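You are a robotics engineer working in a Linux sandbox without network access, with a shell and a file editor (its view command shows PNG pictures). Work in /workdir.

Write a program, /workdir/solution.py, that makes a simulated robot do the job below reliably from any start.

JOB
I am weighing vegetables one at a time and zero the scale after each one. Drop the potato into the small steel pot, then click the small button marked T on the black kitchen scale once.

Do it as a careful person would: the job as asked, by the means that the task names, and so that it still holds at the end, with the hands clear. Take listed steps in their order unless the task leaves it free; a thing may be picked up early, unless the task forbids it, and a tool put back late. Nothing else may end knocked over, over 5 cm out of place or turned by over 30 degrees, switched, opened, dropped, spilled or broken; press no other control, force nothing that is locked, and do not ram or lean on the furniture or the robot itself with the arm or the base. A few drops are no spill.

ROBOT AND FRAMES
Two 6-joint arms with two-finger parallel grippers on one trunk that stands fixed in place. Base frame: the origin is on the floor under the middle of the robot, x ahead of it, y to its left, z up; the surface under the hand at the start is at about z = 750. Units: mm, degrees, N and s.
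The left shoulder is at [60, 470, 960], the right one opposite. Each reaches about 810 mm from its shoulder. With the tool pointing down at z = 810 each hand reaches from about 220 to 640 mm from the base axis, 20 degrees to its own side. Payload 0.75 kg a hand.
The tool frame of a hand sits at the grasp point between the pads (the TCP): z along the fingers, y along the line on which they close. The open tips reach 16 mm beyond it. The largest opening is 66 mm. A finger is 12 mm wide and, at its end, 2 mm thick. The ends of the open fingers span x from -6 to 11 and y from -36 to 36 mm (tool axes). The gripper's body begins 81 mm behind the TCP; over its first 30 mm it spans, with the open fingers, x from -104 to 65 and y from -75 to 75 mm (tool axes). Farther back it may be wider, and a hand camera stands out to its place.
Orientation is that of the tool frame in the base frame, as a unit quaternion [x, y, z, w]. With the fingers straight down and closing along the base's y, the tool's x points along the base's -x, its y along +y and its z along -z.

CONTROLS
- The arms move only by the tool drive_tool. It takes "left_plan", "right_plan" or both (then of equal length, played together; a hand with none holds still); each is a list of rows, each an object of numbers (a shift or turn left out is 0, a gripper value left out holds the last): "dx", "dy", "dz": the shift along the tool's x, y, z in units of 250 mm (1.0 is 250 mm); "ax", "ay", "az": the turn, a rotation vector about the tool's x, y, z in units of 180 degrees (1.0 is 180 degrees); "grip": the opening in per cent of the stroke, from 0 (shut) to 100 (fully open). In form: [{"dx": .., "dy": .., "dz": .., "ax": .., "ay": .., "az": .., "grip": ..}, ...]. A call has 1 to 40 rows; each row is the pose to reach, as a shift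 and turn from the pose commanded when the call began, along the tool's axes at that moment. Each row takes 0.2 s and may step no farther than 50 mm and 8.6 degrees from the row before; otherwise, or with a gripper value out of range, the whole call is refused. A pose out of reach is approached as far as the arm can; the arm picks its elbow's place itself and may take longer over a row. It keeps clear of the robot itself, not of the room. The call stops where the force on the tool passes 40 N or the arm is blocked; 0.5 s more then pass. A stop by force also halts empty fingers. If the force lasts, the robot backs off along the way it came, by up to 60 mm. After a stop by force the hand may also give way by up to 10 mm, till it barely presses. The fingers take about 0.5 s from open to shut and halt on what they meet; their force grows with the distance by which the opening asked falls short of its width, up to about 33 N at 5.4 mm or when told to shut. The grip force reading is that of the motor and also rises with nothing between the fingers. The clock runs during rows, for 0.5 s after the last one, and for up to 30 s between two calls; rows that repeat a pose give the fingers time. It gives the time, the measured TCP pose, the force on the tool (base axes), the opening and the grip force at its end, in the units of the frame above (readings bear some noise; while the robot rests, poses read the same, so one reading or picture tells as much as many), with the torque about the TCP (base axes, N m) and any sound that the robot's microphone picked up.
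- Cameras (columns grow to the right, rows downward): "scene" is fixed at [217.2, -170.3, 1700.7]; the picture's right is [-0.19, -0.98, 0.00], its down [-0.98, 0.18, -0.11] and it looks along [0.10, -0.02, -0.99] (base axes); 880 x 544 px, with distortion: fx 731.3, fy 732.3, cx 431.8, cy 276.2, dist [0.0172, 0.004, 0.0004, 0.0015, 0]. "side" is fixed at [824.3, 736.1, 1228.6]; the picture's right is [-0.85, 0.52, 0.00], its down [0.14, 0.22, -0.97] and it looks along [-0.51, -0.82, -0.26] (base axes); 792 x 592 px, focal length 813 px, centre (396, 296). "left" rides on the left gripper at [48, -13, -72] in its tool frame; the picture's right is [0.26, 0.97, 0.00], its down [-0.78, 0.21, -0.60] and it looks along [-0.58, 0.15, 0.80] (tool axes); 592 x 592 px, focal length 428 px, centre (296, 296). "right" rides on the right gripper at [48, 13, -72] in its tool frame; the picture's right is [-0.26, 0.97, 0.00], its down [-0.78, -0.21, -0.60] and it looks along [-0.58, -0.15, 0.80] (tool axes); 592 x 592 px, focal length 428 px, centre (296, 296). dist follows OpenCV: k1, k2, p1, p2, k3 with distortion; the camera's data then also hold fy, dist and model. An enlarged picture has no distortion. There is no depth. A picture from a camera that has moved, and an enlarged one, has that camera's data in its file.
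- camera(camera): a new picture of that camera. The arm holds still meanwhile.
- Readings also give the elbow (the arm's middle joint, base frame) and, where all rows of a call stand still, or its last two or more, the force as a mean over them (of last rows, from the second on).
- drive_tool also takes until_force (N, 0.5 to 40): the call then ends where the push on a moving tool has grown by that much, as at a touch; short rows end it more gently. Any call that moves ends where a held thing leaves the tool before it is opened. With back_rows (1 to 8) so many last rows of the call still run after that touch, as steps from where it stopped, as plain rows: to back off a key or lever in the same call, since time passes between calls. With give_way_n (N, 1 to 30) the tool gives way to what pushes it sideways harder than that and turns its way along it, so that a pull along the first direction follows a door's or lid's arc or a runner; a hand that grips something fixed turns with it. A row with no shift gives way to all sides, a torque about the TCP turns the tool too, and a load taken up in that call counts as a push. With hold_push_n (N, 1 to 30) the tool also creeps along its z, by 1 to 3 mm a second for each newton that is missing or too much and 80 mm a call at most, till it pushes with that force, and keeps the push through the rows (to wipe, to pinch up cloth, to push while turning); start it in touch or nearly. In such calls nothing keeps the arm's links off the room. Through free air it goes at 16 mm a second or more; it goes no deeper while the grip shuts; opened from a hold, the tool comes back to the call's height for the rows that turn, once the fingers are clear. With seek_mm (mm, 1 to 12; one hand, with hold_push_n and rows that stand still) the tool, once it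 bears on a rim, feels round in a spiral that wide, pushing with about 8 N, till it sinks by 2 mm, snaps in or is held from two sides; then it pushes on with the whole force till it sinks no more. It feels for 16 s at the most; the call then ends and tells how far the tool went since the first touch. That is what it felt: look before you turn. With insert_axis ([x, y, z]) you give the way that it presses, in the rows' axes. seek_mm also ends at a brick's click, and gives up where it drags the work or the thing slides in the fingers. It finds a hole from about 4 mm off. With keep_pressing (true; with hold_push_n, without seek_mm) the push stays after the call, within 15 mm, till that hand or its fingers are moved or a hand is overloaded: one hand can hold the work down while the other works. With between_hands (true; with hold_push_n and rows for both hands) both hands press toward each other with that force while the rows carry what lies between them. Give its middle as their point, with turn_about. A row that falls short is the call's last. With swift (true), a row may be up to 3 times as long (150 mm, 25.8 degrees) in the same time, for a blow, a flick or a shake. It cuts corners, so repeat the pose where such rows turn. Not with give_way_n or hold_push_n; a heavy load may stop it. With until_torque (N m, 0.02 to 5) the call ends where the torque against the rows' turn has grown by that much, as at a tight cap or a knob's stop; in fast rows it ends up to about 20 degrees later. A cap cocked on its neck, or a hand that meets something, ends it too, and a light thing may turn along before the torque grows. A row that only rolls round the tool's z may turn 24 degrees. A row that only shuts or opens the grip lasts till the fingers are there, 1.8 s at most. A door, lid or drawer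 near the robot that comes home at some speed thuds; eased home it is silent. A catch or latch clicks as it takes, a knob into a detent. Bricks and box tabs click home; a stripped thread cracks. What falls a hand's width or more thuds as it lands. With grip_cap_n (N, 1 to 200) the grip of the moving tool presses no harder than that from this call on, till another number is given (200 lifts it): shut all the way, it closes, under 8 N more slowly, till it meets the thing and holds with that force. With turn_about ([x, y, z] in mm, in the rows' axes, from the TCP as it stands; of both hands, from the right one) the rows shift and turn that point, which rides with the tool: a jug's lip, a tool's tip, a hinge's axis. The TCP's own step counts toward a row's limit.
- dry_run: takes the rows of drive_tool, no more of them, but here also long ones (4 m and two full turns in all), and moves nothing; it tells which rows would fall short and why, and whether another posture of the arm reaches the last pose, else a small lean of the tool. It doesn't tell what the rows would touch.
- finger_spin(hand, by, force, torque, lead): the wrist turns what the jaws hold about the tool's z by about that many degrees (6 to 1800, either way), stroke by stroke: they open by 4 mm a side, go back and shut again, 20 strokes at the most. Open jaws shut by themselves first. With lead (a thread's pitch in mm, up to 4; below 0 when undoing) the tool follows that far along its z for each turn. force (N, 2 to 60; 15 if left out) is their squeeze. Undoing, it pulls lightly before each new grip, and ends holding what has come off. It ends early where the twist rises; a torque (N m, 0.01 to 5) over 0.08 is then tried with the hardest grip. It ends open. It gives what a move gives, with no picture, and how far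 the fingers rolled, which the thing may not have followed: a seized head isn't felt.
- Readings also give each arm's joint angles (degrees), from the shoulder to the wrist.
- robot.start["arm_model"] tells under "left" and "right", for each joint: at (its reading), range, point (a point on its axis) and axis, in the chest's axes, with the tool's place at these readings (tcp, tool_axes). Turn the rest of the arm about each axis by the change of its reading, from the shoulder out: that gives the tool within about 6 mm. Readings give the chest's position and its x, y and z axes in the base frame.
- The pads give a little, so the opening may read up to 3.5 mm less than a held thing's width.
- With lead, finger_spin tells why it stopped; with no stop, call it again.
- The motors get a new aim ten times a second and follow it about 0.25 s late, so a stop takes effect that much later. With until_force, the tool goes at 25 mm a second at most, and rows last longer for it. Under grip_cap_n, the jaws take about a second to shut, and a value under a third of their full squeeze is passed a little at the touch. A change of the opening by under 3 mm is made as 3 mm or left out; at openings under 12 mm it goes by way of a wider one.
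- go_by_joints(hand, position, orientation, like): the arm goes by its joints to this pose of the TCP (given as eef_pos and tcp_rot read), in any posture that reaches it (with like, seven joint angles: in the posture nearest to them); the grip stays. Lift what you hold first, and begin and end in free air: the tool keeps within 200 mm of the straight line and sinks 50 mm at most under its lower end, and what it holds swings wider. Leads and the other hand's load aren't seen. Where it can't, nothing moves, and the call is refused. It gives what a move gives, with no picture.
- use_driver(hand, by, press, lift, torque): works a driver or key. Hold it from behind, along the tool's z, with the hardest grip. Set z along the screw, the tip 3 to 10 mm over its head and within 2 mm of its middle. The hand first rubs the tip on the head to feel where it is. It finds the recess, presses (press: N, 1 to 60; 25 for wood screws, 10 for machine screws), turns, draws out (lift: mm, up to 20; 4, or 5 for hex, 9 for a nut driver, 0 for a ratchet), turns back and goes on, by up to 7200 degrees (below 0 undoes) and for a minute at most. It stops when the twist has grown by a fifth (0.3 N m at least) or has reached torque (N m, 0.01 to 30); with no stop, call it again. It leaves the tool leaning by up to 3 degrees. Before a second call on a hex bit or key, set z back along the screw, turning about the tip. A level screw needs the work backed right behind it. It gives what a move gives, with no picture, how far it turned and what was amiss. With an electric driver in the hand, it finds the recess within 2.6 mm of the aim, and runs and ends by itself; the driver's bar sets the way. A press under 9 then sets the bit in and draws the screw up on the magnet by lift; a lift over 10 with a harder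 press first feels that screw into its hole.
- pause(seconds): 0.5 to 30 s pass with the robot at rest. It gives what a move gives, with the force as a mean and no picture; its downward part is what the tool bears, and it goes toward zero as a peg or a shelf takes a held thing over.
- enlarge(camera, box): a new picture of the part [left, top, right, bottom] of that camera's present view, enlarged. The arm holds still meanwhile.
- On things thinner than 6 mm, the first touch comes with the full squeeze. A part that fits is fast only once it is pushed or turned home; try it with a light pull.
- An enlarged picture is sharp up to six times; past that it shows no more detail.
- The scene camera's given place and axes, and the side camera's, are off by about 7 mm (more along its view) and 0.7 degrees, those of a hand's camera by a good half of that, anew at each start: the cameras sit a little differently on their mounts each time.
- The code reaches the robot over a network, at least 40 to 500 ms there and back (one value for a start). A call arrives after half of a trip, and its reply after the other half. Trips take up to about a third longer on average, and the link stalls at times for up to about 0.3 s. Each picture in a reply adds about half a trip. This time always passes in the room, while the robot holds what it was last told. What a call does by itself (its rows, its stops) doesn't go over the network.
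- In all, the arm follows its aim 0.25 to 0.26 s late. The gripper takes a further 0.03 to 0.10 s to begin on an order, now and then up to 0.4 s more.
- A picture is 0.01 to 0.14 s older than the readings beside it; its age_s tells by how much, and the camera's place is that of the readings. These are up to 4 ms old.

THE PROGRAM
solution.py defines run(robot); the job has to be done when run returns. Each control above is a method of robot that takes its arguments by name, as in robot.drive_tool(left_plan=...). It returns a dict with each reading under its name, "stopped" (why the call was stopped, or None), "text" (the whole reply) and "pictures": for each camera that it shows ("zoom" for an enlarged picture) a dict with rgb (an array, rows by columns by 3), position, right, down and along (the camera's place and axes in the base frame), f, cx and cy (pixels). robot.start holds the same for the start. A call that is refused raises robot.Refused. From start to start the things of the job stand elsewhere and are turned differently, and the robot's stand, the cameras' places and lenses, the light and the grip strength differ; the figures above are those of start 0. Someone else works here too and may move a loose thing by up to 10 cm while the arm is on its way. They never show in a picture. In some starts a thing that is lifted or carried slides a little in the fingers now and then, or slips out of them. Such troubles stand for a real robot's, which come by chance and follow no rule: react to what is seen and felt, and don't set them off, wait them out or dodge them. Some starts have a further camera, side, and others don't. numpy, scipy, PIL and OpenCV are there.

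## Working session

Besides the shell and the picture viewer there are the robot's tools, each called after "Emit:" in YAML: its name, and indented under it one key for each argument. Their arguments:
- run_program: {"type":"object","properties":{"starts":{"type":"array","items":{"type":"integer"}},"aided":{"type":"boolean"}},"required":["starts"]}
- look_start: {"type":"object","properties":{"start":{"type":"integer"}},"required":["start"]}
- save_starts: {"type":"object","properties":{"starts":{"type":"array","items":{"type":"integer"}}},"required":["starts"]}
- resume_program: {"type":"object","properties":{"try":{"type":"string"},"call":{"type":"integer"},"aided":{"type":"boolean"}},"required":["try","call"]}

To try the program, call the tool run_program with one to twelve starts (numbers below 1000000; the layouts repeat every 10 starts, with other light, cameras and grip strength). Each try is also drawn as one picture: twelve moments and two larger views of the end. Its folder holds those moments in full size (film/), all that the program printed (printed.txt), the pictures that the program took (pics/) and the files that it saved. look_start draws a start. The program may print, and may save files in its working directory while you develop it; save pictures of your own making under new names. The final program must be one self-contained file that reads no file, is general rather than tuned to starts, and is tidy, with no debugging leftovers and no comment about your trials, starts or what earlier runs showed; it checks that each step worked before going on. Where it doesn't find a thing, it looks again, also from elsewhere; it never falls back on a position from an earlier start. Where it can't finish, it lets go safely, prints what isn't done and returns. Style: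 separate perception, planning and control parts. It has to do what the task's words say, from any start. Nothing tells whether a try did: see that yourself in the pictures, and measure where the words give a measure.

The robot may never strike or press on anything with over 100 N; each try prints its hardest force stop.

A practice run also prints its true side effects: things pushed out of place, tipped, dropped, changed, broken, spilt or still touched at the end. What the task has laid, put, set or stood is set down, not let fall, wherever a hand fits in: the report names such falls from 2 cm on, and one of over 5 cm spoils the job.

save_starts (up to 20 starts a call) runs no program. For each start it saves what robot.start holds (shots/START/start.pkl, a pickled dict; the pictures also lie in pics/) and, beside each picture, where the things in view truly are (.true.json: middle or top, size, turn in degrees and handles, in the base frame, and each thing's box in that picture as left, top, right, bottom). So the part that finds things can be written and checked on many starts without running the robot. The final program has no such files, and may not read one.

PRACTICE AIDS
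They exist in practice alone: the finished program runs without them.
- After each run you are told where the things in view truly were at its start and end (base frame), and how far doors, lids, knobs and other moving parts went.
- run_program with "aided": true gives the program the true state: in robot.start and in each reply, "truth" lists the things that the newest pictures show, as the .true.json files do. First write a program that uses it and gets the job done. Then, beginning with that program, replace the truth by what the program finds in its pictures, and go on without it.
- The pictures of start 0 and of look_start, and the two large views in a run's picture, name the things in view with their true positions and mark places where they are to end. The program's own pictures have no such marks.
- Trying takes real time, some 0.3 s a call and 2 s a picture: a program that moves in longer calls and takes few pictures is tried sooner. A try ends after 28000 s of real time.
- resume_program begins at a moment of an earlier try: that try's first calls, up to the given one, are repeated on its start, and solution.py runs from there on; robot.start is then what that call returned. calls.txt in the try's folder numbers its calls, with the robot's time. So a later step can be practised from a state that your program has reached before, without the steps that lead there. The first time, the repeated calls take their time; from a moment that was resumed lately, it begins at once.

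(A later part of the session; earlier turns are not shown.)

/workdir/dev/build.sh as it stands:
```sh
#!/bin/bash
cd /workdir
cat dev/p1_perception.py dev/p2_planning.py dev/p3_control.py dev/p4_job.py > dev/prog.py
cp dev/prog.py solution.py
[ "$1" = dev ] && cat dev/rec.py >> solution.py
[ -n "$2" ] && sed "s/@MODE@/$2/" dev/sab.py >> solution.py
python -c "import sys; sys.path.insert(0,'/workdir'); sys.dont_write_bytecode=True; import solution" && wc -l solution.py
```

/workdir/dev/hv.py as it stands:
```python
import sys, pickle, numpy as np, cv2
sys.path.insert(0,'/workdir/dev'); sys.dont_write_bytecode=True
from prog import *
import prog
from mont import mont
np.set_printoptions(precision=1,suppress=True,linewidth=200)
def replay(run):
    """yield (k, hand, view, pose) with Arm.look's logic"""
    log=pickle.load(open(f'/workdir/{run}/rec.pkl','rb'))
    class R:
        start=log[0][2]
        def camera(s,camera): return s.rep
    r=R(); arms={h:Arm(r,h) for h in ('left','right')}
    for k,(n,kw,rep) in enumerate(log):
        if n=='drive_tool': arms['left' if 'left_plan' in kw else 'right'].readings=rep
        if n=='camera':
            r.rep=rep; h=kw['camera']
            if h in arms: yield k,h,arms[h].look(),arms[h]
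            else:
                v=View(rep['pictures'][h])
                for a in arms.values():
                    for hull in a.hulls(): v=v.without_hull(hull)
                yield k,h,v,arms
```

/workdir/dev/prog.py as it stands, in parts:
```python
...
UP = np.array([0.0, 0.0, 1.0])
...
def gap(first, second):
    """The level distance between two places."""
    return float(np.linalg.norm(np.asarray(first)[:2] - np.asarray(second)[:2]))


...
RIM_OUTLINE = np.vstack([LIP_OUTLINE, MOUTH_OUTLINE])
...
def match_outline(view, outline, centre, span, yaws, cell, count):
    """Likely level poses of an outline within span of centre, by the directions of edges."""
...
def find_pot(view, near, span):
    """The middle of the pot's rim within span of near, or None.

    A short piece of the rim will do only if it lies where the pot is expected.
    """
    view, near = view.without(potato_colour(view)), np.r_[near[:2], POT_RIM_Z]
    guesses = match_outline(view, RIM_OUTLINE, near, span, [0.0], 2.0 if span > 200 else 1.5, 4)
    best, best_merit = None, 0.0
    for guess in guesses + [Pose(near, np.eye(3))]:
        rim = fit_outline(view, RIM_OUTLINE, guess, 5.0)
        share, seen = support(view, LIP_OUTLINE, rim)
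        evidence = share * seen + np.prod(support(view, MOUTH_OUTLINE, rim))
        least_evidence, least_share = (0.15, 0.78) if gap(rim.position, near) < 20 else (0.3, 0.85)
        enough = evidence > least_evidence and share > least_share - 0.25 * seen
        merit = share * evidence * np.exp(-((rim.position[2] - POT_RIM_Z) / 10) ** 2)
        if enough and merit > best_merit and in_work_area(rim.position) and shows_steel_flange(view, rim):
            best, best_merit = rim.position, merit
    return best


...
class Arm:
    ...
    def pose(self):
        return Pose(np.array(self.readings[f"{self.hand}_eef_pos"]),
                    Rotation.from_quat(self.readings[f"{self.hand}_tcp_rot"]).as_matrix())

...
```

```bash
cd /workdir; python dev/ev_pot.py "011_start41:60,65,68,72,74,76:(369,-127,848)"
```

```text
011_start41 60 [ 373.6 -130.3  840.1]
   [ 346.5 -136.   848. ] [ 355.2 -133.1  844.8] [-0.4 -0.8  0.1] 0.63 0.78 0.65 0.81
   [ 370.5 -134.5  848. ] [ 363.4 -138.3  849.8] [-2.2  2.1 -0.9] 0.60 0.83 0.47 0.94
   [ 346.5 -125.5  848. ] [ 372.8 -130.2  840.2] [ 0.3  2.  -0.6] 1.00 0.81 0.97 0.94
   [373.5  -2.5 848. ] [378.4  -1.6 847.1] [-0.6  1.  -0.5] 0.33 0.44 0.14 0.44
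   [ 369. -127.  848.] [ 373.6 -130.3  840.1] [0.4 2.3 0.1] 1.00 0.83 1.00 0.91
011_start41 65 [ 352.7 -126.7  845.2]
   [ 346.5 -127.   848. ] [ 352.7 -126.7  845.2] [-1.  -0.2  0.1] 0.60 0.71 0.61 0.72
   [331.5 -23.5 848. ] [335.4 -22.7 846.8] [0.  0.5 0. ] 0.15 0.42 0.18 0.34
   [387.   2. 848.] [388.4   3.6 847.8] [-0.4 -0.1  0. ] 0.41 0.41 0.25 0.38
   [ 369. -130.  848.] [ 369.9 -127.4  844.4] [-1.  -1.4  0. ] 0.43 0.79 0.27 0.81
   [ 369. -127.  848.] [ 370.1 -126.3  842.1] [-0.7 -0.2 -0. ] 0.59 0.78 0.38 0.81
011_start41 68 [ 352.6 -127.6  845.7]
   [ 348. -127.  848.] [ 352.6 -127.6  845.7] [-1.2  0.2 -0.1] 0.66 0.67 0.64 0.69
   [ 364.5 -124.   848. ] [ 364.5 -124.8  847.5] [ 3.2  2.6 -0.4] 0.68 0.71 0.36 0.69
   [327.  -29.5 848. ] [326.9 -32.2 848.1] [-0.2  0.  -0. ] 0.26 0.40 0.10 0.31
   [387.    0.5 848. ] [388.7   2.4 848.1] [ 0.1  0.2 -0. ] 0.33 0.38 0.09 0.34
   [ 369. -127.  848.] [ 367.4 -128.9  850. ] [-0.1 -1.9  0.2] 0.51 0.76 0.14 0.69
011_start41 72 [ 372.9 -130.3  839.8]
   [ 346.5 -136.   848. ] [ 353.6 -133.1  845.3] [-0.7 -0.6 -0. ] 0.59 0.78 0.62 0.81
   [ 364.5 -128.5  848. ] [ 372.9 -130.3  839.8] [ 0.4  2.5 -0. ] 1.00 0.82 1.00 0.91
   [ 346.5 -125.5  848. ] [ 373.  -130.3  839.7] [ 0.4  2.4 -0.2] 1.00 0.82 1.00 0.91
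   [340.5  -1.  848. ] [342.7   0.5 848.2] [ 0.1 -0.1 -0. ] 0.23 0.31 0.25 0.25
   [ 369. -127.  848.] [ 366.8 -130.4  846.8] [ 2.9  1.9 -0.1] 0.65 0.81 0.37 0.84
011_start41 74 [ 368.9 -127.2  840.6]
   [ 348.  -128.5  848. ] [ 360.5 -127.2  843.1] [-1.2  1.2 -1.4] 0.71 0.69 0.62 0.75
   [343.5   2.  848. ] [346.6   5.5 848.4] [ 0.1 -0.1  0. ] 0.43 0.24 0.20 0.16
   [ 364.5 -125.5  848. ] [ 368.9 -127.2  840.6] [0.2 2.9 2. ] 1.00 0.74 1.00 0.72
   [382.5   0.5 848. ] [385.    2.3 847.9] [ 0.1 -0.1  0. ] 0.38 0.39 0.09 0.34
   [ 369. -127.  848.] [ 364.9 -129.   851.5] [ 1.5 -1.5 -0.3] 0.51 0.78 0.26 0.72
011_start41 76 None
   [ 342.  -131.5  848. ] [ 351.7 -132.6  845. ] [-0.  0. -0.] 0.57 0.72 0.56 0.78
   [ 339. -142.  848.] [ 340.7 -138.8  847.1] [ 0.8 -0.7  0.4] 0.62 0.58 0.54 0.75
   [ 240.  -164.5  848. ] [ 239.2 -166.7  846.5] [-0.1  0.1 -0. ] 0.54 0.25 0.36 0.34
   [ 342. -121.  848.] [ 371.8 -126.4  841.9] [-0.4  2.2 -0.6] 0.80 0.77 0.74 0.84
   [ 369. -127.  848.] [ 372.8 -132.1  848.2] [-0.4 -0.9 -0.2] 0.50 0.75 0.37 0.94
```

View /workdir/dev/v.png

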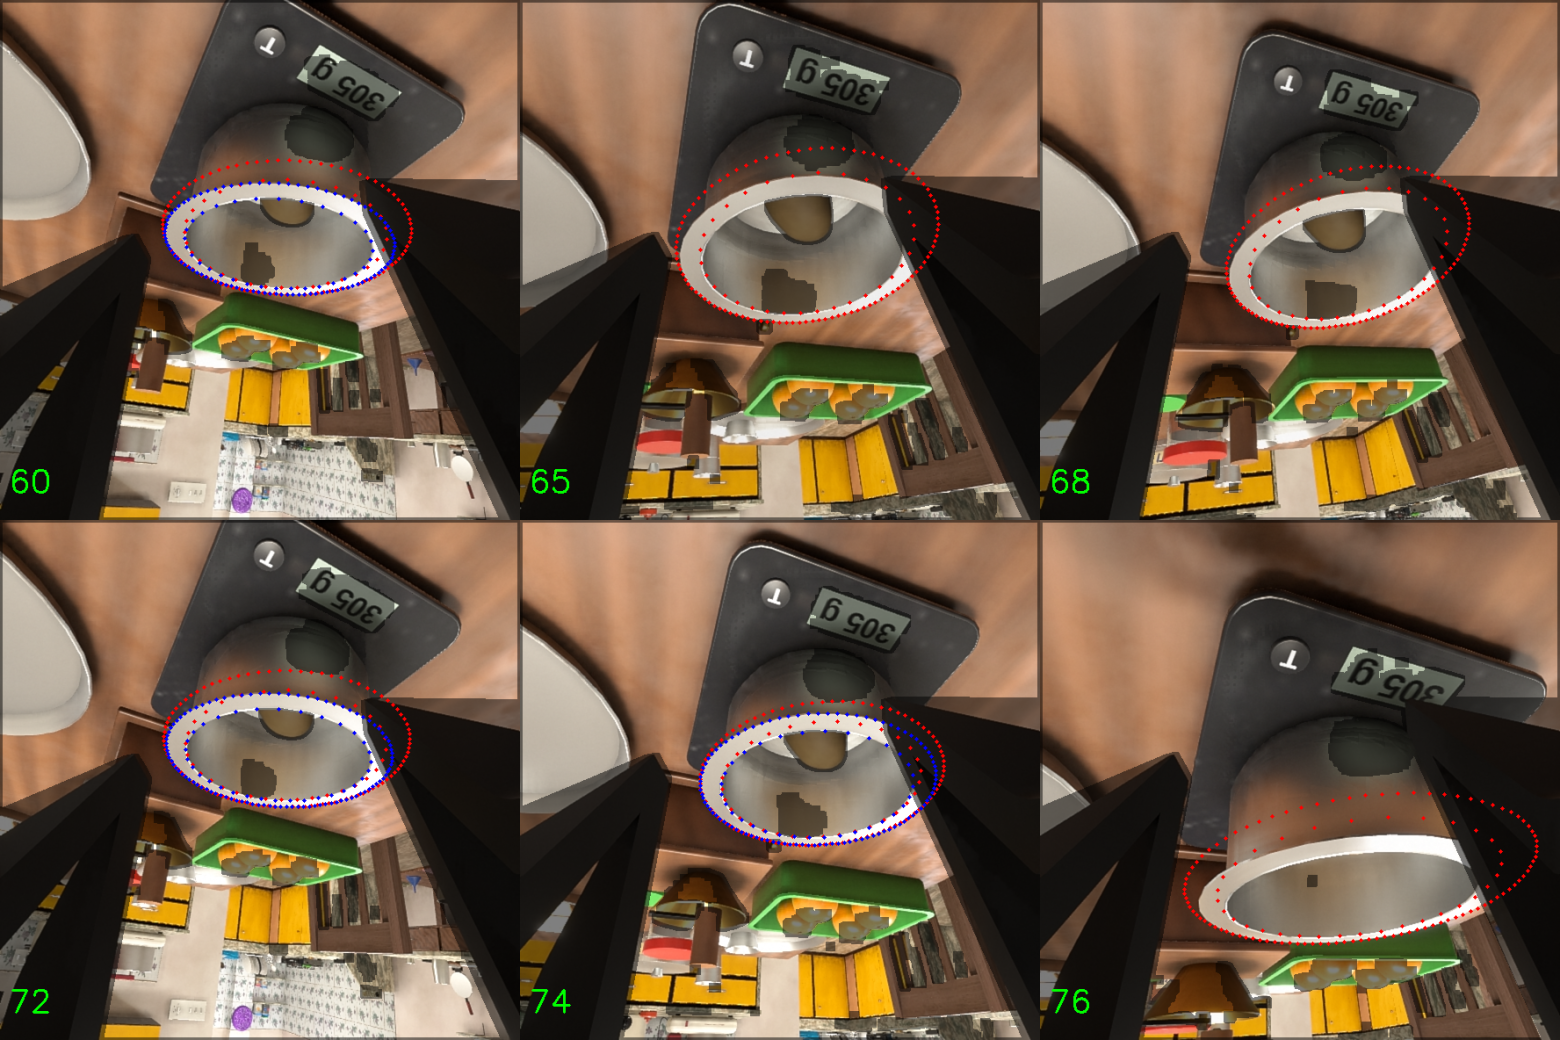

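```bash
cd /workdir; cp dev/prog.py dev/old.py; python - <<'EOF'
def sub(path, old, new):
    s=open(path).read(); assert s.count(old)==1,(path,old,s.count(old)); open(path,'w').write(s.replace(old,new))
P1='dev/p1_perception.py'
sub(P1,'''    guesses = match_outline(view, RIM_OUTLINE, near, span, [0.0], 2.0 if span > 200 else 1.5, 4)
''','''    guesses = [guess for rise in (0, -7, 7)
               for guess in match_outline(view, RIM_OUTLINE, near + rise * UP, span, [0.0], 1.5 + span / 800, 3)]
''')
sub(P1,'merit = share * evidence * np.exp','merit = share ** 2 * evidence * np.exp')
EOF
dev/build.sh dev; cat > dev/ev_pot2.py <<'EOF'
from hv import *
import glob,re,old
SC={0:(420,-160),8:(420,-160),1:(370,-110),2:(370,-110),3:(370,-110),4:(420,-60),5:(470,-160),6:(420,-110),7:(420,-110),9:(420,-110)}
same=0
for run in sorted(sum((glob.glob(a) for a in sys.argv[1:]),[])):
    n=int(run.split('start')[1]); near=np.r_[np.array(SC[n%10])+[18,0],848.]
    for k,h,view,arm in replay(run):
        if k>80: break
        a,b=old.find_pot(view,near+[5,-4,0],130),find_pot(view,near+[5,-4,0],130)
        if (a is None)!=(b is None) or (a is not None and gap(a,b)>4) or (b is not None and gap(b,near)>(35 if h=='scene' else 24) and '011' not in run):
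            print(run,k,h,None if a is None else a-near,None if b is None else b-near, '' if h=='scene' else (arm.pose.position[2],arm.opening))
        else: same+=1
print(same,'same')
EOF
(OMP_NUM_THREADS=1 python dev/ev_pot2.py 'runs/009*' 'runs/011_start41' > /tmp/a.txt & OMP_NUM_THREADS=1 python dev/ev_pot2.py 'runs/010*' > /tmp/b.txt; wait); cat /tmp/a.txt /tmp/b.txt
```

```text
1486 solution.py
runs/009_start35 8 left [3.7 5.2 1.1] [ 8.2  2.2 -2. ] (np.float64(927.6), 65.9)
runs/009_start35 15 left None [-2.  7. -8.] (np.float64(928.5), 65.9)
runs/009_start38 9 right [-7.4  2.8 -5.8] [-10.9   4.8  -2.5] (np.float64(934.1), 65.9)
runs/009_start39 39 right None [-16.3  -4.4   2.7] (np.float64(860.7), 65.9)
runs/009_start5 54 left [-4.9  9.4 -4.5] [-12.4  17.3   1.2] (np.float64(933.2), 65.9)
runs/009_start5 62 left [-4.8  9.6 -4.2] [-11.8  16.8   1.2] (np.float64(932.7), 65.9)
runs/011_start41 65 right None [-19.3 -15.2  -8.1] (np.float64(931.2), 65.8)
runs/011_start41 68 right None [-17.7 -14.3  -9. ] (np.float64(933.0), 65.8)
241 same
runs/010_start41 33 right None [  5.3 -16.8  -7. ] (np.float64(856.9), 66.0)
runs/010_start42 5 left None [ -8.6  17.  -10.5] (np.float64(927.6), 65.9)
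runs/010_start42 9 left [-15.2  31.3  -5.7] [-14.1  21.4 -12.1] (np.float64(926.6), 65.9)
runs/010_start42 12 left [-10.7  26.   -9.5] [-11.4  36.   -1. ] (np.float64(933.7), 65.9)
runs/010_start44 39 left [ 9.3 -9.   5.6] [ 13.9 -11.4   0.1] (np.float64(1047.9), 65.8)
runs/010_start48 14 right [-5.2  2.2 -6.3] [-9.7  4.8 -2.4] (np.float64(925.3), 66.1)
270 same
```

```bash
cd /workdir; ls; ls dev; cat dev/build.sh; wc -l dev/p*.py solution.py
```

```text
dev
pics
runs
shots
solution.py
start0
L.sh
base.py
build.sh
col.py
ev_hand.py
ev_moved.py
ev_plan.py
ev_pot.py
ev_pot2.py
ev_scene.py
fing.py
fing2.py
fit0.py
fr.py
fr2.py
fr3.py
geo.py
hv.py
kin.py
logs.py
m_a.png
m_b.png
m_left.png
m_right.png
mont.py
old.py
p1_perception.py
p2_planning.py
p3_control.py
p4_job.py
pcol.py
potstats.npy
prog.py
pshape.py
pshape2.py
pshape3.py
rec.py
sab.py
show.py
showlog.py
t.py
v.png
#!/bin/bash
cd /workdir
cat dev/p1_perception.py dev/p2_planning.py dev/p3_control.py dev/p4_job.py > dev/prog.py
cp dev/prog.py solution.py
[ "$1" = dev ] && cat dev/rec.py >> solution.py
[ -n "$2" ] && sed "s/@MODE@/$2/" dev/sab.py >> solution.py
python -c "import sys; sys.path.insert(0,'/workdir'); sys.dont_write_bytecode=True; import solution" && wc -l solution.py
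   649 dev/p1_perception.py
   321 dev/p2_planning.py
   117 dev/p3_control.py
   348 dev/p4_job.py
    21 dev/pcol.py
  1435 dev/prog.py
    31 dev/pshape.py
    13 dev/pshape2.py
    24 dev/pshape3.py
  1486 solution.py
  4445 total
```

```bash
cd /workdir; cat dev/p1_perception.py
```

```text
"""Drop the potato into the steel pot, then click the kitchen scale's T button once.

The file has five parts: models, perception, planning, control and the job.
Lengths are in mm, angles in degrees and places in the base frame unless said otherwise.
"""
import copy
import itertools
from dataclasses import dataclass

import cv2
import numpy as np
from scipy.optimize import least_squares
from scipy.spatial import cKDTree
from scipy.spatial.transform import Rotation

# ======================================================================================
# Models: the shapes of the things and of the hand
# ======================================================================================

TABLE_Z = 750.0
WORK_CENTRE, WORK_SPAN = np.array([450.0, -50.0]), 400.0
STAND_FRONT_X, STAND_TOP_Z = 185.0, 836.0

POTATO_HALF, POTATO_HEIGHT = np.array([36.0, 23.0, 23.0]), 44.0
POT_RIM_RADIUS, POT_MOUTH_RADIUS = 77.3, 63.8
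POT_HEIGHT = 80.0
MILL_RADIUS, MILL_BOWL_Z, MILL_TOP_Z = 95.0, TABLE_Z + 125.0, TABLE_Z + 190.0
TRAY_TOP_Z = TABLE_Z + 75.0

# The scale's frame lies in the middle of its top; x points from the display to the far end.
SCALE_HALF, SCALE_CORNER, SCALE_HEIGHT = np.array([110.0, 85.0]), 20.0, 18.0
DISPLAY_CENTRE, DISPLAY_HALF = np.array([-86.0, 0.0, 0.0]), np.array([12.0, 30.0])
BUTTON_TOP, BUTTON_RADIUS = np.array([-86.0, -55.0, 3.0]), 9.0
SCALE_TOP_Z = TABLE_Z + SCALE_HEIGHT
POT_RIM_Z = SCALE_TOP_Z + POT_HEIGHT

# The hand, in its tool frame.
FULL_OPENING = 66.0
TIP_X, TIP_Z, TIP_HALF_WIDTH, TIP_THICKNESS = 3.8, 16.0, 4.7, 3.2
FINGER_SPREAD, FINGER_FLARE = 0.36, 0.43
WRIST_BACK = 200.0
CAMERA_PLACE = {"left": np.array([48.0, -13.0, -72.0]), "right": np.array([48.0, 13.0, -72.0])}
HAND_BOXES = (((-24, -75, -102), (26, 75, -72)),      # rail
              ((-120, -27, -145), (-30, 27, -93)),    # housing
              ((30, -25, -90), (65, 25, -66)),        # camera
              ((-35, -35, -235), (35, 35, -102)))     # wrist

UP = np.array([0.0, 0.0, 1.0])
FINGERS_DOWN = np.diag([-1.0, 1.0, -1.0])


@dataclass
class Pose:
    position: np.ndarray
    rotation: np.ndarray

    @property
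    def yaw(self):
        return np.degrees(np.arctan2(self.rotation[1, 0], self.rotation[0, 0]))

    def place(self, points):
        """Points of this frame, given in the base frame."""
        return np.asarray(points) @ self.rotation.T + self.position

    def local(self, points):
        """Points of the base frame, given in this frame."""
        return (np.asarray(points) - self.position) @ self.rotation

    def shifted(self, shift):
        return Pose(self.position + shift, self.rotation)

    def backed(self, distance):
        """The tool pose drawn back along the fingers."""
        return self.shifted(-distance * self.rotation[:, 2])


def turn(rotation_vector):
    return Rotation.from_rotvec(rotation_vector, degrees=True).as_matrix()


def turn_between(first, second):
    """The rotation vector, in base axes, that takes one orientation to another."""
    return Rotation.from_matrix(second @ first.T).as_rotvec(degrees=True)


def unit(vectors):
    return vectors / np.linalg.norm(vectors, axis=-1, keepdims=True)


def gap(first, second):
    """The level distance between two places."""
    return float(np.linalg.norm(np.asarray(first)[:2] - np.asarray(second)[:2]))


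def lattice(*axes):
    return np.stack(np.meshgrid(*axes, indexing="ij"), axis=-1)


def circle(centre, radius, count):
    angles = np.linspace(0, 2 * np.pi, count, endpoint=False)
    return centre + radius * np.stack([np.cos(angles), np.sin(angles), np.zeros(count)], axis=1)


def circle_outline(centre, radius, count, steel_side=0):
    """An outline is an array of rows: a point, the edge's level normal there, and the side
    on which bright steel lies (1 along the normal, -1 against it, 0 neither)."""
    return np.c_[circle(centre, radius, count), circle(0, 1, count), np.full(count, steel_side)]


def box_outline(centre, half, corner, step):
    rows = []
    for side in (-1, 1):
        rows += [[side * half[0], y, 0, side, 0, 0, 0]
                 for y in np.arange(corner - half[1], half[1] - corner + 0.1, step)]
        rows += [[x, side * half[1], 0, 0, side, 0, 0]
                 for x in np.arange(corner - half[0], half[0] - corner + 0.1, step)]
    return np.array(rows, float) + np.r_[centre, np.zeros(4)]


def finger_points(side, opening, heights):
    """Points round one finger at the given heights over its tip, in the tool frame."""
    points = []
    for height in heights:
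        half_width = TIP_HALF_WIDTH + FINGER_SPREAD * min(height, 62.0)
        outer = TIP_THICKNESS + FINGER_FLARE * min(height, 56.0)
        inner = 0.1 * min(height, 56.0)
        points += [[TIP_X + across * half_width, side * (opening / 2 + depth), TIP_Z - height]
                   for across in (-1, 0, 1) for depth in (inner, outer)]
    return np.array(points)


def hand_points(hand, opening, from_height=0):
    """Points on the fingers, on the hand's body and along its camera's sight of the tips."""
    points = [finger_points(side, opening, np.arange(from_height, 90, 9.0)) for side in (-1, 1)]
    for low, high in HAND_BOXES:
        across = [np.linspace(low[k], high[k], (high[k] - low[k]) // 18 + 2) for k in (0, 1)]
        points.append(lattice(*across, (low[2], high[2])).reshape(-1, 3))
    points.append(np.linspace(CAMERA_PLACE[hand], [TIP_X, 0, TIP_Z], 9)[:-2])
    return np.vstack(points)


def pot_hull(rim):
    return np.vstack([circle(rim, POT_RIM_RADIUS + 2, 24), circle(rim - POT_HEIGHT * UP, POT_MOUTH_RADIUS + 2, 24)])


HAND_CORNERS = np.vstack([lattice(*zip(low, high)).reshape(-1, 3) for low, high in HAND_BOXES])
HELD_POTATO = np.vstack([circle((TIP_X, 0, 0), POTATO_HALF[0] + 4, 16), [TIP_X, 0, POTATO_HALF[0] + 4]])
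LIP_OUTLINE = circle_outline(0, POT_RIM_RADIUS, 96, steel_side=-1)
MOUTH_OUTLINE = circle_outline(0, POT_MOUTH_RADIUS, 32, steel_side=1)
RIM_OUTLINE = np.vstack([LIP_OUTLINE, MOUTH_OUTLINE])
CASE_OUTLINE = box_outline((0, 0, -1), SCALE_HALF, SCALE_CORNER, 6.5)
DISPLAY_OUTLINE = box_outline(DISPLAY_CENTRE, DISPLAY_HALF, 3.0, 3.0)
BUTTON_OUTLINE = circle_outline(BUTTON_TOP - UP, BUTTON_RADIUS, 16)
SCALE_OUTLINE = np.vstack([CASE_OUTLINE, DISPLAY_OUTLINE, BUTTON_OUTLINE])


# ======================================================================================
# Perception: from pictures to the places of things
# ======================================================================================

class View:
    """A picture with its camera's geometry, its colour measures and its unblocked part."""

    def __init__(self, picture):
        self.position = np.array(picture["position"], float)
        self.axes = np.array([picture["right"], picture["down"], picture["along"]], float)
        self.focal = np.array([picture["f"], picture.get("fy", picture["f"])], float)
        self.centre = np.array([picture["cx"], picture["cy"]], float) - 0.5
        self.distortion = np.array(picture.get("dist", np.zeros(5)), float)

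        smooth = cv2.GaussianBlur(np.asarray(picture["rgb"], np.float32), (0, 0), 1.0)
        red, green, blue = cv2.split(np.log(smooth + 8))
        self.grey = smooth.mean(axis=2)
        self.redness = red - green
        yellow = green - blue - 0.85 * self.redness
        wood = (self.redness > 0.1) & (self.grey > 60) & (np.abs(yellow) < 0.16)
        self.yellowness = yellow - (np.percentile(yellow[wood], 30) if wood.mean() > 0.03 else -0.03)
        soft = np.log(smooth + 25)
        self.shade = np.dstack([soft.mean(axis=2), 2 * (soft[..., 0] - soft[..., 2])])
        self.steeliness = self.shade[..., 0] - 0.5 * self.shade[..., 1]
        self.clear = np.zeros(self.grey.shape, np.float32)
        self.clear[3:-3, 3:-3] = 1

    def project(self, points):
        """Pixels of points; those behind the camera land far outside the picture."""
        seen = (np.asarray(points) - self.position) @ self.axes.T
        depth = np.maximum(seen[..., 2], 1e-3)
        x, y = np.clip(seen[..., 0] / depth, -20, 20), np.clip(seen[..., 1] / depth, -20, 20)
        k1, k2, p1, p2, k3 = self.distortion
        r2 = np.minimum(x * x + y * y, 1.0)
        radial = 1 + r2 * (k1 + r2 * (k2 + r2 * k3))
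        bent = np.stack([x * radial + 2 * p1 * x * y + p2 * (r2 + 2 * x * x),
                         y * radial + 2 * p2 * x * y + p1 * (r2 + 2 * y * y)], axis=-1)
        return self.centre + self.focal * bent

    def rays(self, pixels):
        normalised = (np.asarray(pixels, float).reshape(-1, 1, 2) - self.centre) / self.focal
        straight = cv2.undistortPoints(normalised, np.eye(3), self.distortion).reshape(-1, 2)
        return unit(np.c_[straight, np.ones(len(straight))] @ self.axes)

    def on_level(self, pixels, z):
        """Where the rays of pixels meet the height z; rays that miss it end far away."""
        rays = self.rays(pixels)
        return self.position + rays * (z - self.position[2]) / np.minimum(rays[:, 2:], -1e-3)

    def pixels_per_mm(self, point):
        return self.focal[0] / np.linalg.norm(point - self.position)

    def sample(self, image, points):
        return sample_pixels(image, self.project(points))

    def sees(self, points):
        return self.sample(self.clear, points) > 0.99

    def moved(self, shift):
        view = copy.copy(self)
        view.position = self.position + shift
        return view

    def without(self, mask):
        view = copy.copy(self)
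        view.clear = self.clear * (cv2.dilate(mask.astype(np.uint8), np.ones((7, 7))) == 0)
        return view

    def without_hull(self, points):
        """This view with the silhouette of a convex body blocked out."""
        ahead = points[(points - self.position) @ self.axes[2] > 1.0]
        mask = np.zeros(self.grey.shape, np.uint8)
        if len(ahead) >= 3:
            cv2.fillConvexPoly(mask, cv2.convexHull(self.project(ahead).astype(np.int32)), 1)
        return self.without(mask)


def sample_pixels(image, pixels):
    grid = pixels.reshape(-1, pixels.shape[-2], 2).astype(np.float32)
    values = cv2.remap(image, grid, None, cv2.INTER_LINEAR, borderMode=cv2.BORDER_REPLICATE)
    return values.reshape(pixels.shape[:-1] + image.shape[2:])


def edge_normals(view, points, tangents):
    """The pixels of points on an edge, and the edge's normals in the picture."""
    pixels = view.project(points)
    along = unit(view.project(points + 0.2 * tangents) - pixels + 1e-9)
    return pixels, np.stack([-along[:, 1], along[:, 0]], axis=1)


def blobs(mask, least_area):
    """The connected parts of a mask, each as a mask."""
    count, labels, stats, _ = cv2.connectedComponentsWithStats(mask.astype(np.uint8))
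    return [labels == k for k in range(1, count) if stats[k, cv2.CC_STAT_AREA] >= least_area]


def blob_border(blob):
    borders, _ = cv2.findContours(blob.astype(np.uint8), cv2.RETR_EXTERNAL, cv2.CHAIN_APPROX_NONE)
    return max(borders, key=len)[:, 0].astype(float)


def opened(mask, size):
    return cv2.morphologyEx(mask.astype(np.uint8), cv2.MORPH_OPEN, np.ones((size, size))) > 0


def in_work_area(point):
    return np.abs(point[:2] - WORK_CENTRE).max() < WORK_SPAN and point[0] > STAND_FRONT_X - 30


# ---- the hand's own camera -----------------------------------------------------------

def fingertip_silhouette():
    """Points and tangents along the edges of the open fingers, as a hand's camera sees them."""
    near, far, half = TIP_X + TIP_HALF_WIDTH, TIP_X - TIP_HALF_WIDTH, FULL_OPENING / 2
    outer_corner = np.array([near, half + TIP_THICKNESS, TIP_Z])
    inner_corner = np.array([far, half, TIP_Z])
    edges = ((outer_corner + 22 * np.array([0.2, FINGER_FLARE, -1]), outer_corner, 12),
             (np.array([near, half, TIP_Z]), inner_corner, 6),
             (inner_corner, inner_corner + 30 * np.array([-FINGER_SPREAD, 0.1, -1]), 14))
    points, tangents = [], []
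    for side, (start, end, count) in itertools.product((-1, 1), edges):
        mirror = np.array([1, side, 1])
        points += list(np.linspace(start, end, count + 2)[1:-1] * mirror)
        tangents += [side * unit(end - start) * mirror] * count
    return np.array(points), np.array(tangents)


def find_camera_shift(view, tool):
    """How far a hand's camera sits off its given place (tool axes), told by the open fingers.

    Also gives the share of the fingers' edges that bear this out.
    """
    points, tangents = fingertip_silhouette()
    points, tangents = tool.place(points), tangents @ tool.rotation.T
    light = np.log(view.grey + 30)
    _, normals = edge_normals(view, points, tangents)

    def pixels_for(shift):
        return view.project(points - (shift @ tool.rotation.T)[..., None, :])

    shifts = lattice(*[np.arange(-11.0, 11.1)] * 3).reshape(-1, 3)
    pixels = pixels_for(shifts)
    contrast = sample_pixels(light, pixels + 4 * normals) - sample_pixels(light, pixels - 4 * normals)
    shift = shifts[np.clip(contrast, -0.4, 0.4).mean(axis=1).argmax()]

    for reach in (8, 5, 3):
        steps = np.arange(-reach, reach + 0.1, 0.25)
        probes = pixels_for(shift)[:, None] + steps[:, None] * normals[:, None]
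        profile = sample_pixels(light, probes)
        rise = profile[:, 4:] - profile[:, :-4]
        edges = probes[np.arange(len(points)), rise.argmax(axis=1) + 2]
        marked = rise.max(axis=1) > 0.05

        def misses(trial):
            return np.r_[((pixels_for(trial) - edges) * normals).sum(axis=1) * marked, trial / 6]

        fit = least_squares(misses, shift, loss="soft_l1")
        shift = fit.x
    return shift, float(np.mean(marked & (np.abs(fit.fun[:-3]) < 1.2)))


def without_fingers(view, tool, opening):
    for side in (-1, 1):
        view = view.without_hull(tool.place(finger_points(side, opening, (-1, 56, 62, 75))))
    return view


# ---- flat outlines: the pot's rim and the scale's top --------------------------------

def match_outline(view, outline, centre, span, yaws, cell, count):
    """Likely level poses of an outline within span of centre, by the directions of edges."""
    half = int(np.linalg.norm(outline[:, :2], axis=1).max() / cell) + 3
    reach = int(span / cell)
    axis = cell * np.arange(-reach - half, reach + half + 1)
    plane = centre + lattice(axis, axis, [0.0])[:, :, 0]
    seen = cv2.erode(view.sees(plane).astype(np.float32), np.ones((3, 3)))
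    signed = outline[:, 6].any()
    image = view.sample(view.steeliness if signed else view.shade, plane)
    dx, dy = np.gradient(np.atleast_3d(cv2.GaussianBlur(image, (0, 0), 1.0)), axis=(0, 1))
    energy = (dx * dx + dy * dy).sum(axis=2, keepdims=True) + 0.025 ** 2
    if signed:
        field = np.dstack([dx, dy]) / np.sqrt(energy)
    else:
        field = np.dstack([(dx * dx - dy * dy).sum(axis=2), 2 * (dx * dy).sum(axis=2)]) / energy
    field = (field * seen[..., None]).astype(np.float32)

    scores = []
    for yaw in yaws:
        rotation = turn(yaw * UP)
        cells = np.round(outline[:, :3] @ rotation.T / cell)[:, :2].astype(int) + half
< truncated lines 347-357 >
...t):
        k, i, j = np.unravel_index(scores.argmax(), scores.shape)
        if scores[k, i, j] < 0.15:
            break
        poses.append(Pose(centre + cell * np.array([i - reach, j - reach, 0.0]), turn(yaws[k] * UP)))
        alike = np.abs((np.asarray(yaws) - yaws[k] + 180) % 360 - 180) < 20
        scores[alike, max(i - blank, 0):i + blank + 1, max(j - blank, 0):j + blank + 1] = 0
    return poses


def trace_edges(view, outline, pose, reach):
    """For each point of an outline, the best edge within reach pixels across it.

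    Gives the edges' pixels, the normals, their distances (infinite where there is no
    edge) and which points are in view.
    """
    points = pose.place(outline[:, :3])
    pixels, normals = edge_normals(view, points, np.cross(UP, outline[:, 3:6]) @ pose.rotation.T)
    along = normals[:, None, ::-1] * [1, -1]
    steps = np.arange(-reach - 0.5, reach + 0.6, 0.5)
    probes = pixels[:, None] + steps[:, None] * normals[:, None]

    def slope(direction):
        signed = outline[:, 6].any()
        image = view.steeliness if signed else view.shade
        rise = (sample_pixels(image, probes + direction) - sample_pixels(image, probes - direction)) / 2
        return rise * outline[:, 6:] if signed else np.linalg.norm(rise, axis=-1)

    across, sideways = np.maximum(slope(normals[:, None]), 0), np.abs(slope(along))
    inner = across[:, 1:-1]
    peaks = (inner >= across[:, :-2]) & (inner >= across[:, 2:]) & (inner > 0.012)
    peaks &= inner > 2 * sideways[:, 1:-1]
    merit = peaks * np.sqrt(inner) * np.exp(-(steps[1:-1] / reach) ** 2)
    best = merit.argmax(axis=1) + 1
    in_view = view.sees(points)
    distances = np.where(peaks.any(axis=1) & in_view, np.abs(steps[best]), np.inf)
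    return probes[np.arange(len(points)), best], normals, distances, in_view


def fit_outline(view, outline, guess, height_doubt):
    """The pose near a level guess that lays an outline on the picture's edges."""
    prior = np.diag(2 / np.array([40.0, 40.0, height_doubt, 1.5, 1.5, 15.0])) ** 2
    scale = view.pixels_per_mm(guess.position)

    def pose_for(change):
        return Pose(guess.position + change[:3], turn(change[3:]) @ guess.rotation)

    change = np.zeros(6)
    for reach in np.maximum(scale * np.array([6.0, 5.0, 3.5, 2.0, 1.5]), 2.5):
        edges, normals, distances, _ = trace_edges(view, outline, pose_for(change), reach)
        found = np.isfinite(distances)
        trials = change + 0.01 * np.eye(7, 6, -1)
        pixels = np.array([view.project(pose_for(trial).place(outline[found, :3])) for trial in trials])
        misses = ((pixels - edges[found]) * normals[found]).sum(axis=2) / max(reach / 4, 1.0)
        slopes, step = (misses[1:] - misses[0]) / 0.01, np.zeros(6)
        for leeway in (3.0, 2.0, 1.5, 1.0, 1.0, 1.0):
            weighted = slopes / (1 + ((misses[0] + step @ slopes) / leeway) ** 2)
            step = -np.linalg.solve(weighted @ slopes.T + prior, weighted @ misses[0] + prior @ change)
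        change = change + step
    return pose_for(change)


def support(view, outline, pose):
    """The share of an outline's visible points that lie on edges, and the share in view."""
    reach = max(1.2 * view.pixels_per_mm(pose.position), 1.5)
    _, _, distances, in_view = trace_edges(view, outline, pose, reach)
    return np.isfinite(distances).sum() / max(in_view.sum(), 1), in_view.mean()


# ---- the pot -------------------------------------------------------------------------

def shows_steel_flange(view, rim):
    """Whether a rim is seen steeply enough to tell, and looks like bright steel."""
    flange = rim.place(circle(0, (POT_RIM_RADIUS + POT_MOUTH_RADIUS) / 2, 48))
    steel = (view.sample(view.redness, flange) < 0.14) & (view.sample(view.grey, flange) > 90)
    shown = view.sees(flange)
    return unit(view.position - rim.position)[2] > 0.35 and (steel & shown).sum() > 0.6 * shown.sum()


def find_pot(view, near, span):
    """The middle of the pot's rim within span of near, or None.

    A short piece of the rim will do only if it lies where the pot is expected.
    """
    view, near = view.without(potato_colour(view)), np.r_[near[:2], POT_RIM_Z]
    guesses = [guess for rise in (0, -7, 7)
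               for guess in match_outline(view, RIM_OUTLINE, near + rise * UP, span, [0.0], 1.5 + span / 800, 3)]
    best, best_merit = None, 0.0
    for guess in guesses + [Pose(near, np.eye(3))]:
        rim = fit_outline(view, RIM_OUTLINE, guess, 5.0)
        share, seen = support(view, LIP_OUTLINE, rim)
        evidence = share * seen + np.prod(support(view, MOUTH_OUTLINE, rim))
        least_evidence, least_share = (0.15, 0.78) if gap(rim.position, near) < 20 else (0.3, 0.85)
        enough = evidence > least_evidence and share > least_share - 0.25 * seen
        merit = share ** 2 * evidence * np.exp(-((rim.position[2] - POT_RIM_Z) / 10) ** 2)
        if enough and merit > best_merit and in_work_area(rim.position) and shows_steel_flange(view, rim):
            best, best_merit = rim.position, merit
    return best


# ---- the scale, its button and its display -------------------------------------------

def find_scale_case(view):
    """The pose of a grey or black case of the scale's size, or None."""
    top = lattice(np.linspace(-100, 100, 15), np.linspace(-75, 75, 12), [0.0]).reshape(-1, 3)
    around = CASE_OUTLINE[:, :3] + 14 * CASE_OUTLINE[:, 3:6]
    centre = np.r_[WORK_CENTRE, SCALE_TOP_Z]
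    for guess in match_outline(view, CASE_OUTLINE, centre, WORK_SPAN, np.arange(0, 180, 4.0), 2.5, 8):
        pose = fit_outline(view, CASE_OUTLINE, guess, 2.0)
        share, seen = support(view, CASE_OUTLINE, pose)
        inside = view.sample(view.redness, pose.place(top))
        outside = view.sample(view.redness, pose.place(around))
        grey = np.mean(np.abs(inside - 0.02) < 0.09) > 0.75 and np.median(outside - np.median(inside)) > 0.08
        if share > 0.5 and seen > 0.45 and grey:
            ends = [Pose(pose.position, turn((pose.yaw + half_turn) * UP)) for half_turn in (0, 180)]
            controls = np.vstack([DISPLAY_OUTLINE, BUTTON_OUTLINE, BUTTON_OUTLINE])
            return max(ends, key=lambda end: np.prod(support(view, controls, end)) + 0.1 * end.rotation[0, 0])
    return None


def match_letter(view, scale):
    """The middle of the white T near the button's place on a scale, and how well it matches."""
    cell, reach = 0.25, 16
    letter_axis = np.arange(-6.0, 6.01, cell)
    x, y = np.meshgrid(letter_axis, letter_axis, indexing="ij")
    letter = ((np.abs(y) < 0.9) & (np.abs(x) < 4.5)) | ((np.abs(y) < 3.75) & (np.abs(x - 3.65) < 0.85))
    blur = 1.3 / view.pixels_per_mm(scale.place(BUTTON_TOP)) / cell
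    letter = cv2.GaussianBlur(letter.astype(np.float32), (0, 0), blur)

    axis = np.arange(-6.0 - reach * cell, 6.01 + reach * cell, cell)
    patch = view.sample(view.grey, scale.place(BUTTON_TOP + lattice(axis, axis, [0.0])[:, :, 0]))
    scores = cv2.matchTemplate(patch, letter, cv2.TM_CCOEFF_NORMED)
    i, j = np.unravel_index(scores.argmax(), scores.shape)
    return scale.place(BUTTON_TOP + cell * np.array([i - reach, j - reach, 0.0])), float(scores[i, j])


def find_scale(view, near, span, yaw_span):
    """The scale's pose near a guess, pinned at its T button; None unless the button shows."""
    button_outline = SCALE_OUTLINE - np.r_[BUTTON_TOP[:2], np.zeros(5)]
    outline = button_outline[np.linalg.norm(button_outline[:, :2], axis=1) < 150]
    centre = near.place(BUTTON_TOP * [1, 1, 0])
    yaws = near.yaw + np.arange(-yaw_span, yaw_span + 0.1, 3.0)
    best, best_merit = None, 0.0
    for guess in match_outline(view, outline, centre, span, yaws, 1.5, 3):
        pose = fit_outline(view, outline, guess, 5.0)
        scale = Pose(pose.place(-BUTTON_TOP * [1, 1, 0]), pose.rotation)
        if not view.sees(scale.place(BUTTON_TOP)[None])[0]:
            continue
        letter, likeness = match_letter(view, scale)
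        case, display, button = (support(view, part, scale)[0]
                                 for part in (CASE_OUTLINE, DISPLAY_OUTLINE, BUTTON_OUTLINE))
        if likeness > 0.7 and max(case, display) > 0.35:
            scale = scale.shifted(letter - scale.place(BUTTON_TOP))
        elif not (button > 0.6 and case > 0.4 and max(case, display) > 0.6):
            continue
        merit = 2 * likeness + case + display + button
        if merit > best_merit:
            best, best_merit = Pose(scale.place(BUTTON_TOP), turn(scale.yaw * UP)), merit
    return None if best is None else Pose(best.place(-BUTTON_TOP), best.rotation)


def display_reads_zero(view, scale):
    """True for the short text of zero, False for the long one of a weight, None if unreadable."""
    columns = np.arange(-28.0, 28.1, 0.5)
    panel = scale.place(DISPLAY_CENTRE + lattice(np.arange(-9.0, 10.1, 0.5), columns, [0.0])[:, :, 0])
    grey = view.sample(view.grey, panel)
    paper = cv2.morphologyEx(grey, cv2.MORPH_CLOSE, np.ones((13, 13)))
    ink = (1 - grey / (paper + 1))[4:-4].mean(axis=0)
    legible = view.sees(panel).all(axis=0) & (paper.min(axis=0) > 45)

    def inks(bands):
        chosen = [(columns > low) & (columns < high) for low, high in bands]
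        return [ink[band].mean() for band in chosen if legible[band].all()]

    middle, ends = inks([(-13, -4), (3, 13)]), inks([(-24, -17), (17, 24)])
    if ends and max(ends) > 0.06:
        return False
    if ends and middle and min(middle) > 0.07 and max(ends) < 0.3 * min(middle):
        return True
    return None


# ---- the potato ----------------------------------------------------------------------

def potato_colour(view, level=0.13):
    """The pixels of a potato's dull yellow, apart from wood, greens, brass and oranges."""
    vivid = cv2.dilate(opened(view.yellowness > 0.6, 5).astype(np.uint8), np.ones((7, 7))) > 0
    return opened((view.yellowness > level) & (view.redness > -0.06) & (view.grey > 25) & ~vivid, 5)


def fit_potato(view, border, guess):
    """The level pose whose ellipsoid touches the rays of a border, and how far it misses."""
    rays = view.rays(border)

    def pose_for(values):
        return Pose(values[:3], turn(values[3] * UP))

    def misses(values):
        pose, half = pose_for(values), POTATO_HALF + values[[4, 5, 5]]
        eye, looks = pose.local(view.position) / half, unit(rays @ pose.rotation / half)
        off = (np.linalg.norm(np.cross(eye, looks), axis=1) - 1) * POTATO_HALF[1]
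        doubts = [(values[2] - guess[2]) / 3.5, values[4] / 2.5, values[5] / 3.0]
        return np.r_[off * np.sqrt(30 / len(off)), doubts]

    limits = np.array([np.inf] * 4 + [8.0, 7.0])
    fits = [least_squares(misses, np.r_[guess, yaw, 0, 0], bounds=(-limits, limits), loss="soft_l1", max_nfev=20)
            for yaw in (0.0, 90.0)]
    fit = min(fits, key=lambda one: one.cost)
    miss = np.abs(fit.fun[:-3]).mean() * np.sqrt(len(rays) / 30)
    return pose_for(fit.x), miss + 0.4 * np.abs(fit.fun[-3:]).max()


def find_potato(view, rest_z):
    """The potato's pose (x along its length), or None. rest_z tells its height at a place."""
    best, best_miss = None, 2.4
    unblocked = cv2.erode(view.clear, np.ones((5, 5)))
    for level in (0.13, 0.09, 0.19):
        for blob in blobs(potato_colour(view, level) & (view.clear > 0), 120):
            around = (cv2.dilate(blob.astype(np.uint8), np.ones((13, 13))) > 0) & ~blob
            if not max(np.median(view.yellowness[around]), 0.16) < np.median(view.yellowness[blob]) < 0.42:
                continue
            border = blob_border(blob)
            middle = border.mean(axis=0)
            guess = view.on_level(middle, rest_z(view.on_level(middle, TABLE_Z + 40)[0]))[0]
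            area = blob.sum() / view.pixels_per_mm(guess) ** 2 / (np.pi * POTATO_HALF[0] * POTATO_HALF[1])
            free = sample_pixels(unblocked, border) > 0.99
            if not in_work_area(guess) or not 0.35 < area < 2.5 or free.mean() < 0.5:
                continue
            border = border[free]
            pose, miss = fit_potato(view, border[::len(border) // 80 + 1], guess)
            if miss < best_miss:
                best, best_miss = pose, miss
        if best_miss < 1.2:
            break
    return best


def shows_potato_in_pot(view, rim):
    """Whether a fair part of the pot's mouth has the potato's colour."""
    mouth = np.vstack([circle(rim, radius, int(radius)) for radius in np.arange(4, POT_MOUTH_RADIUS - 2, 4)])
    coloured = potato_colour(view, 0.16) & (view.redness > 0.05) & (view.clear > 0)
    return view.sample(coloured.astype(np.float32), mouth).mean() > 0.03


# ---- things to keep clear of ---------------------------------------------------------

def green_colour(view):
    return opened((view.redness < -0.2) & (view.yellowness > 0.4) & (view.clear > 0), 3)


def find_trays(view):
    """Level places covered by green things, such as the fruit tray, or None."""
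    rows, columns = np.nonzero(green_colour(view)[::3, ::3])
    if len(rows) == 0:
        return None
    return view.on_level(3 * np.c_[columns, rows], (TABLE_Z + TRAY_TOP_Z) / 2)[:, :2]


def find_mill(view):
    """The middle of the spice mill's brass bowl, or None."""
    oranges = cv2.dilate(opened(view.yellowness > 0.78, 3).astype(np.uint8), np.ones((11, 11))) > 0
    brass = opened((view.yellowness > 0.47) & (view.redness > 0.15) & (view.clear > 0) & ~oranges, 3)
    bridged = cv2.morphologyEx(brass.astype(np.uint8), cv2.MORPH_CLOSE, np.ones((21, 21)))
    for blob in sorted(blobs(bridged, 300), key=lambda one: -one.sum()):
        level = view.on_level(blob_border(blob), MILL_BOWL_Z)[:, :2]
        centre, radius = cv2.minEnclosingCircle(level.astype(np.float32))
        if 33 < radius < 85 and in_work_area(np.array(centre)):
            return np.array(centre)
    return None


def find_pot_from_afar(view, near, span):
    """Like find_pot, with the rim at its height on the scale, which a far camera can't measure."""
    pot = find_pot(view, near, span)
    return None if pot is None else view.on_level(view.project(pot), POT_RIM_Z)[0]


def recognise(view, world, want_potato):
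    """Add to a world the things that it lacks and a view shows; the pot ties the views together."""
    pot = find_pot_from_afar(view, WORK_CENTRE, WORK_SPAN)
    if world.pot is None:
        world.pot = pot
    elif pot is not None and gap(pot, world.pot) < 60:
        view, pot = view.moved(world.pot - pot), world.pot
    if world.scale is None:
        world.scale = find_scale_case(view if pot is None else view.without_hull(pot_hull(pot)))
    if world.mill is None:
        world.mill = find_mill(view)
    if world.trays is None:
        world.trays = find_trays(view)
    if want_potato and world.potato is None and not world.potato_in_pot:
        world.potato_in_pot = pot is not None and shows_potato_in_pot(view, pot)
        world.potato = None if world.potato_in_pot else find_potato(view, world.resting_z)
```

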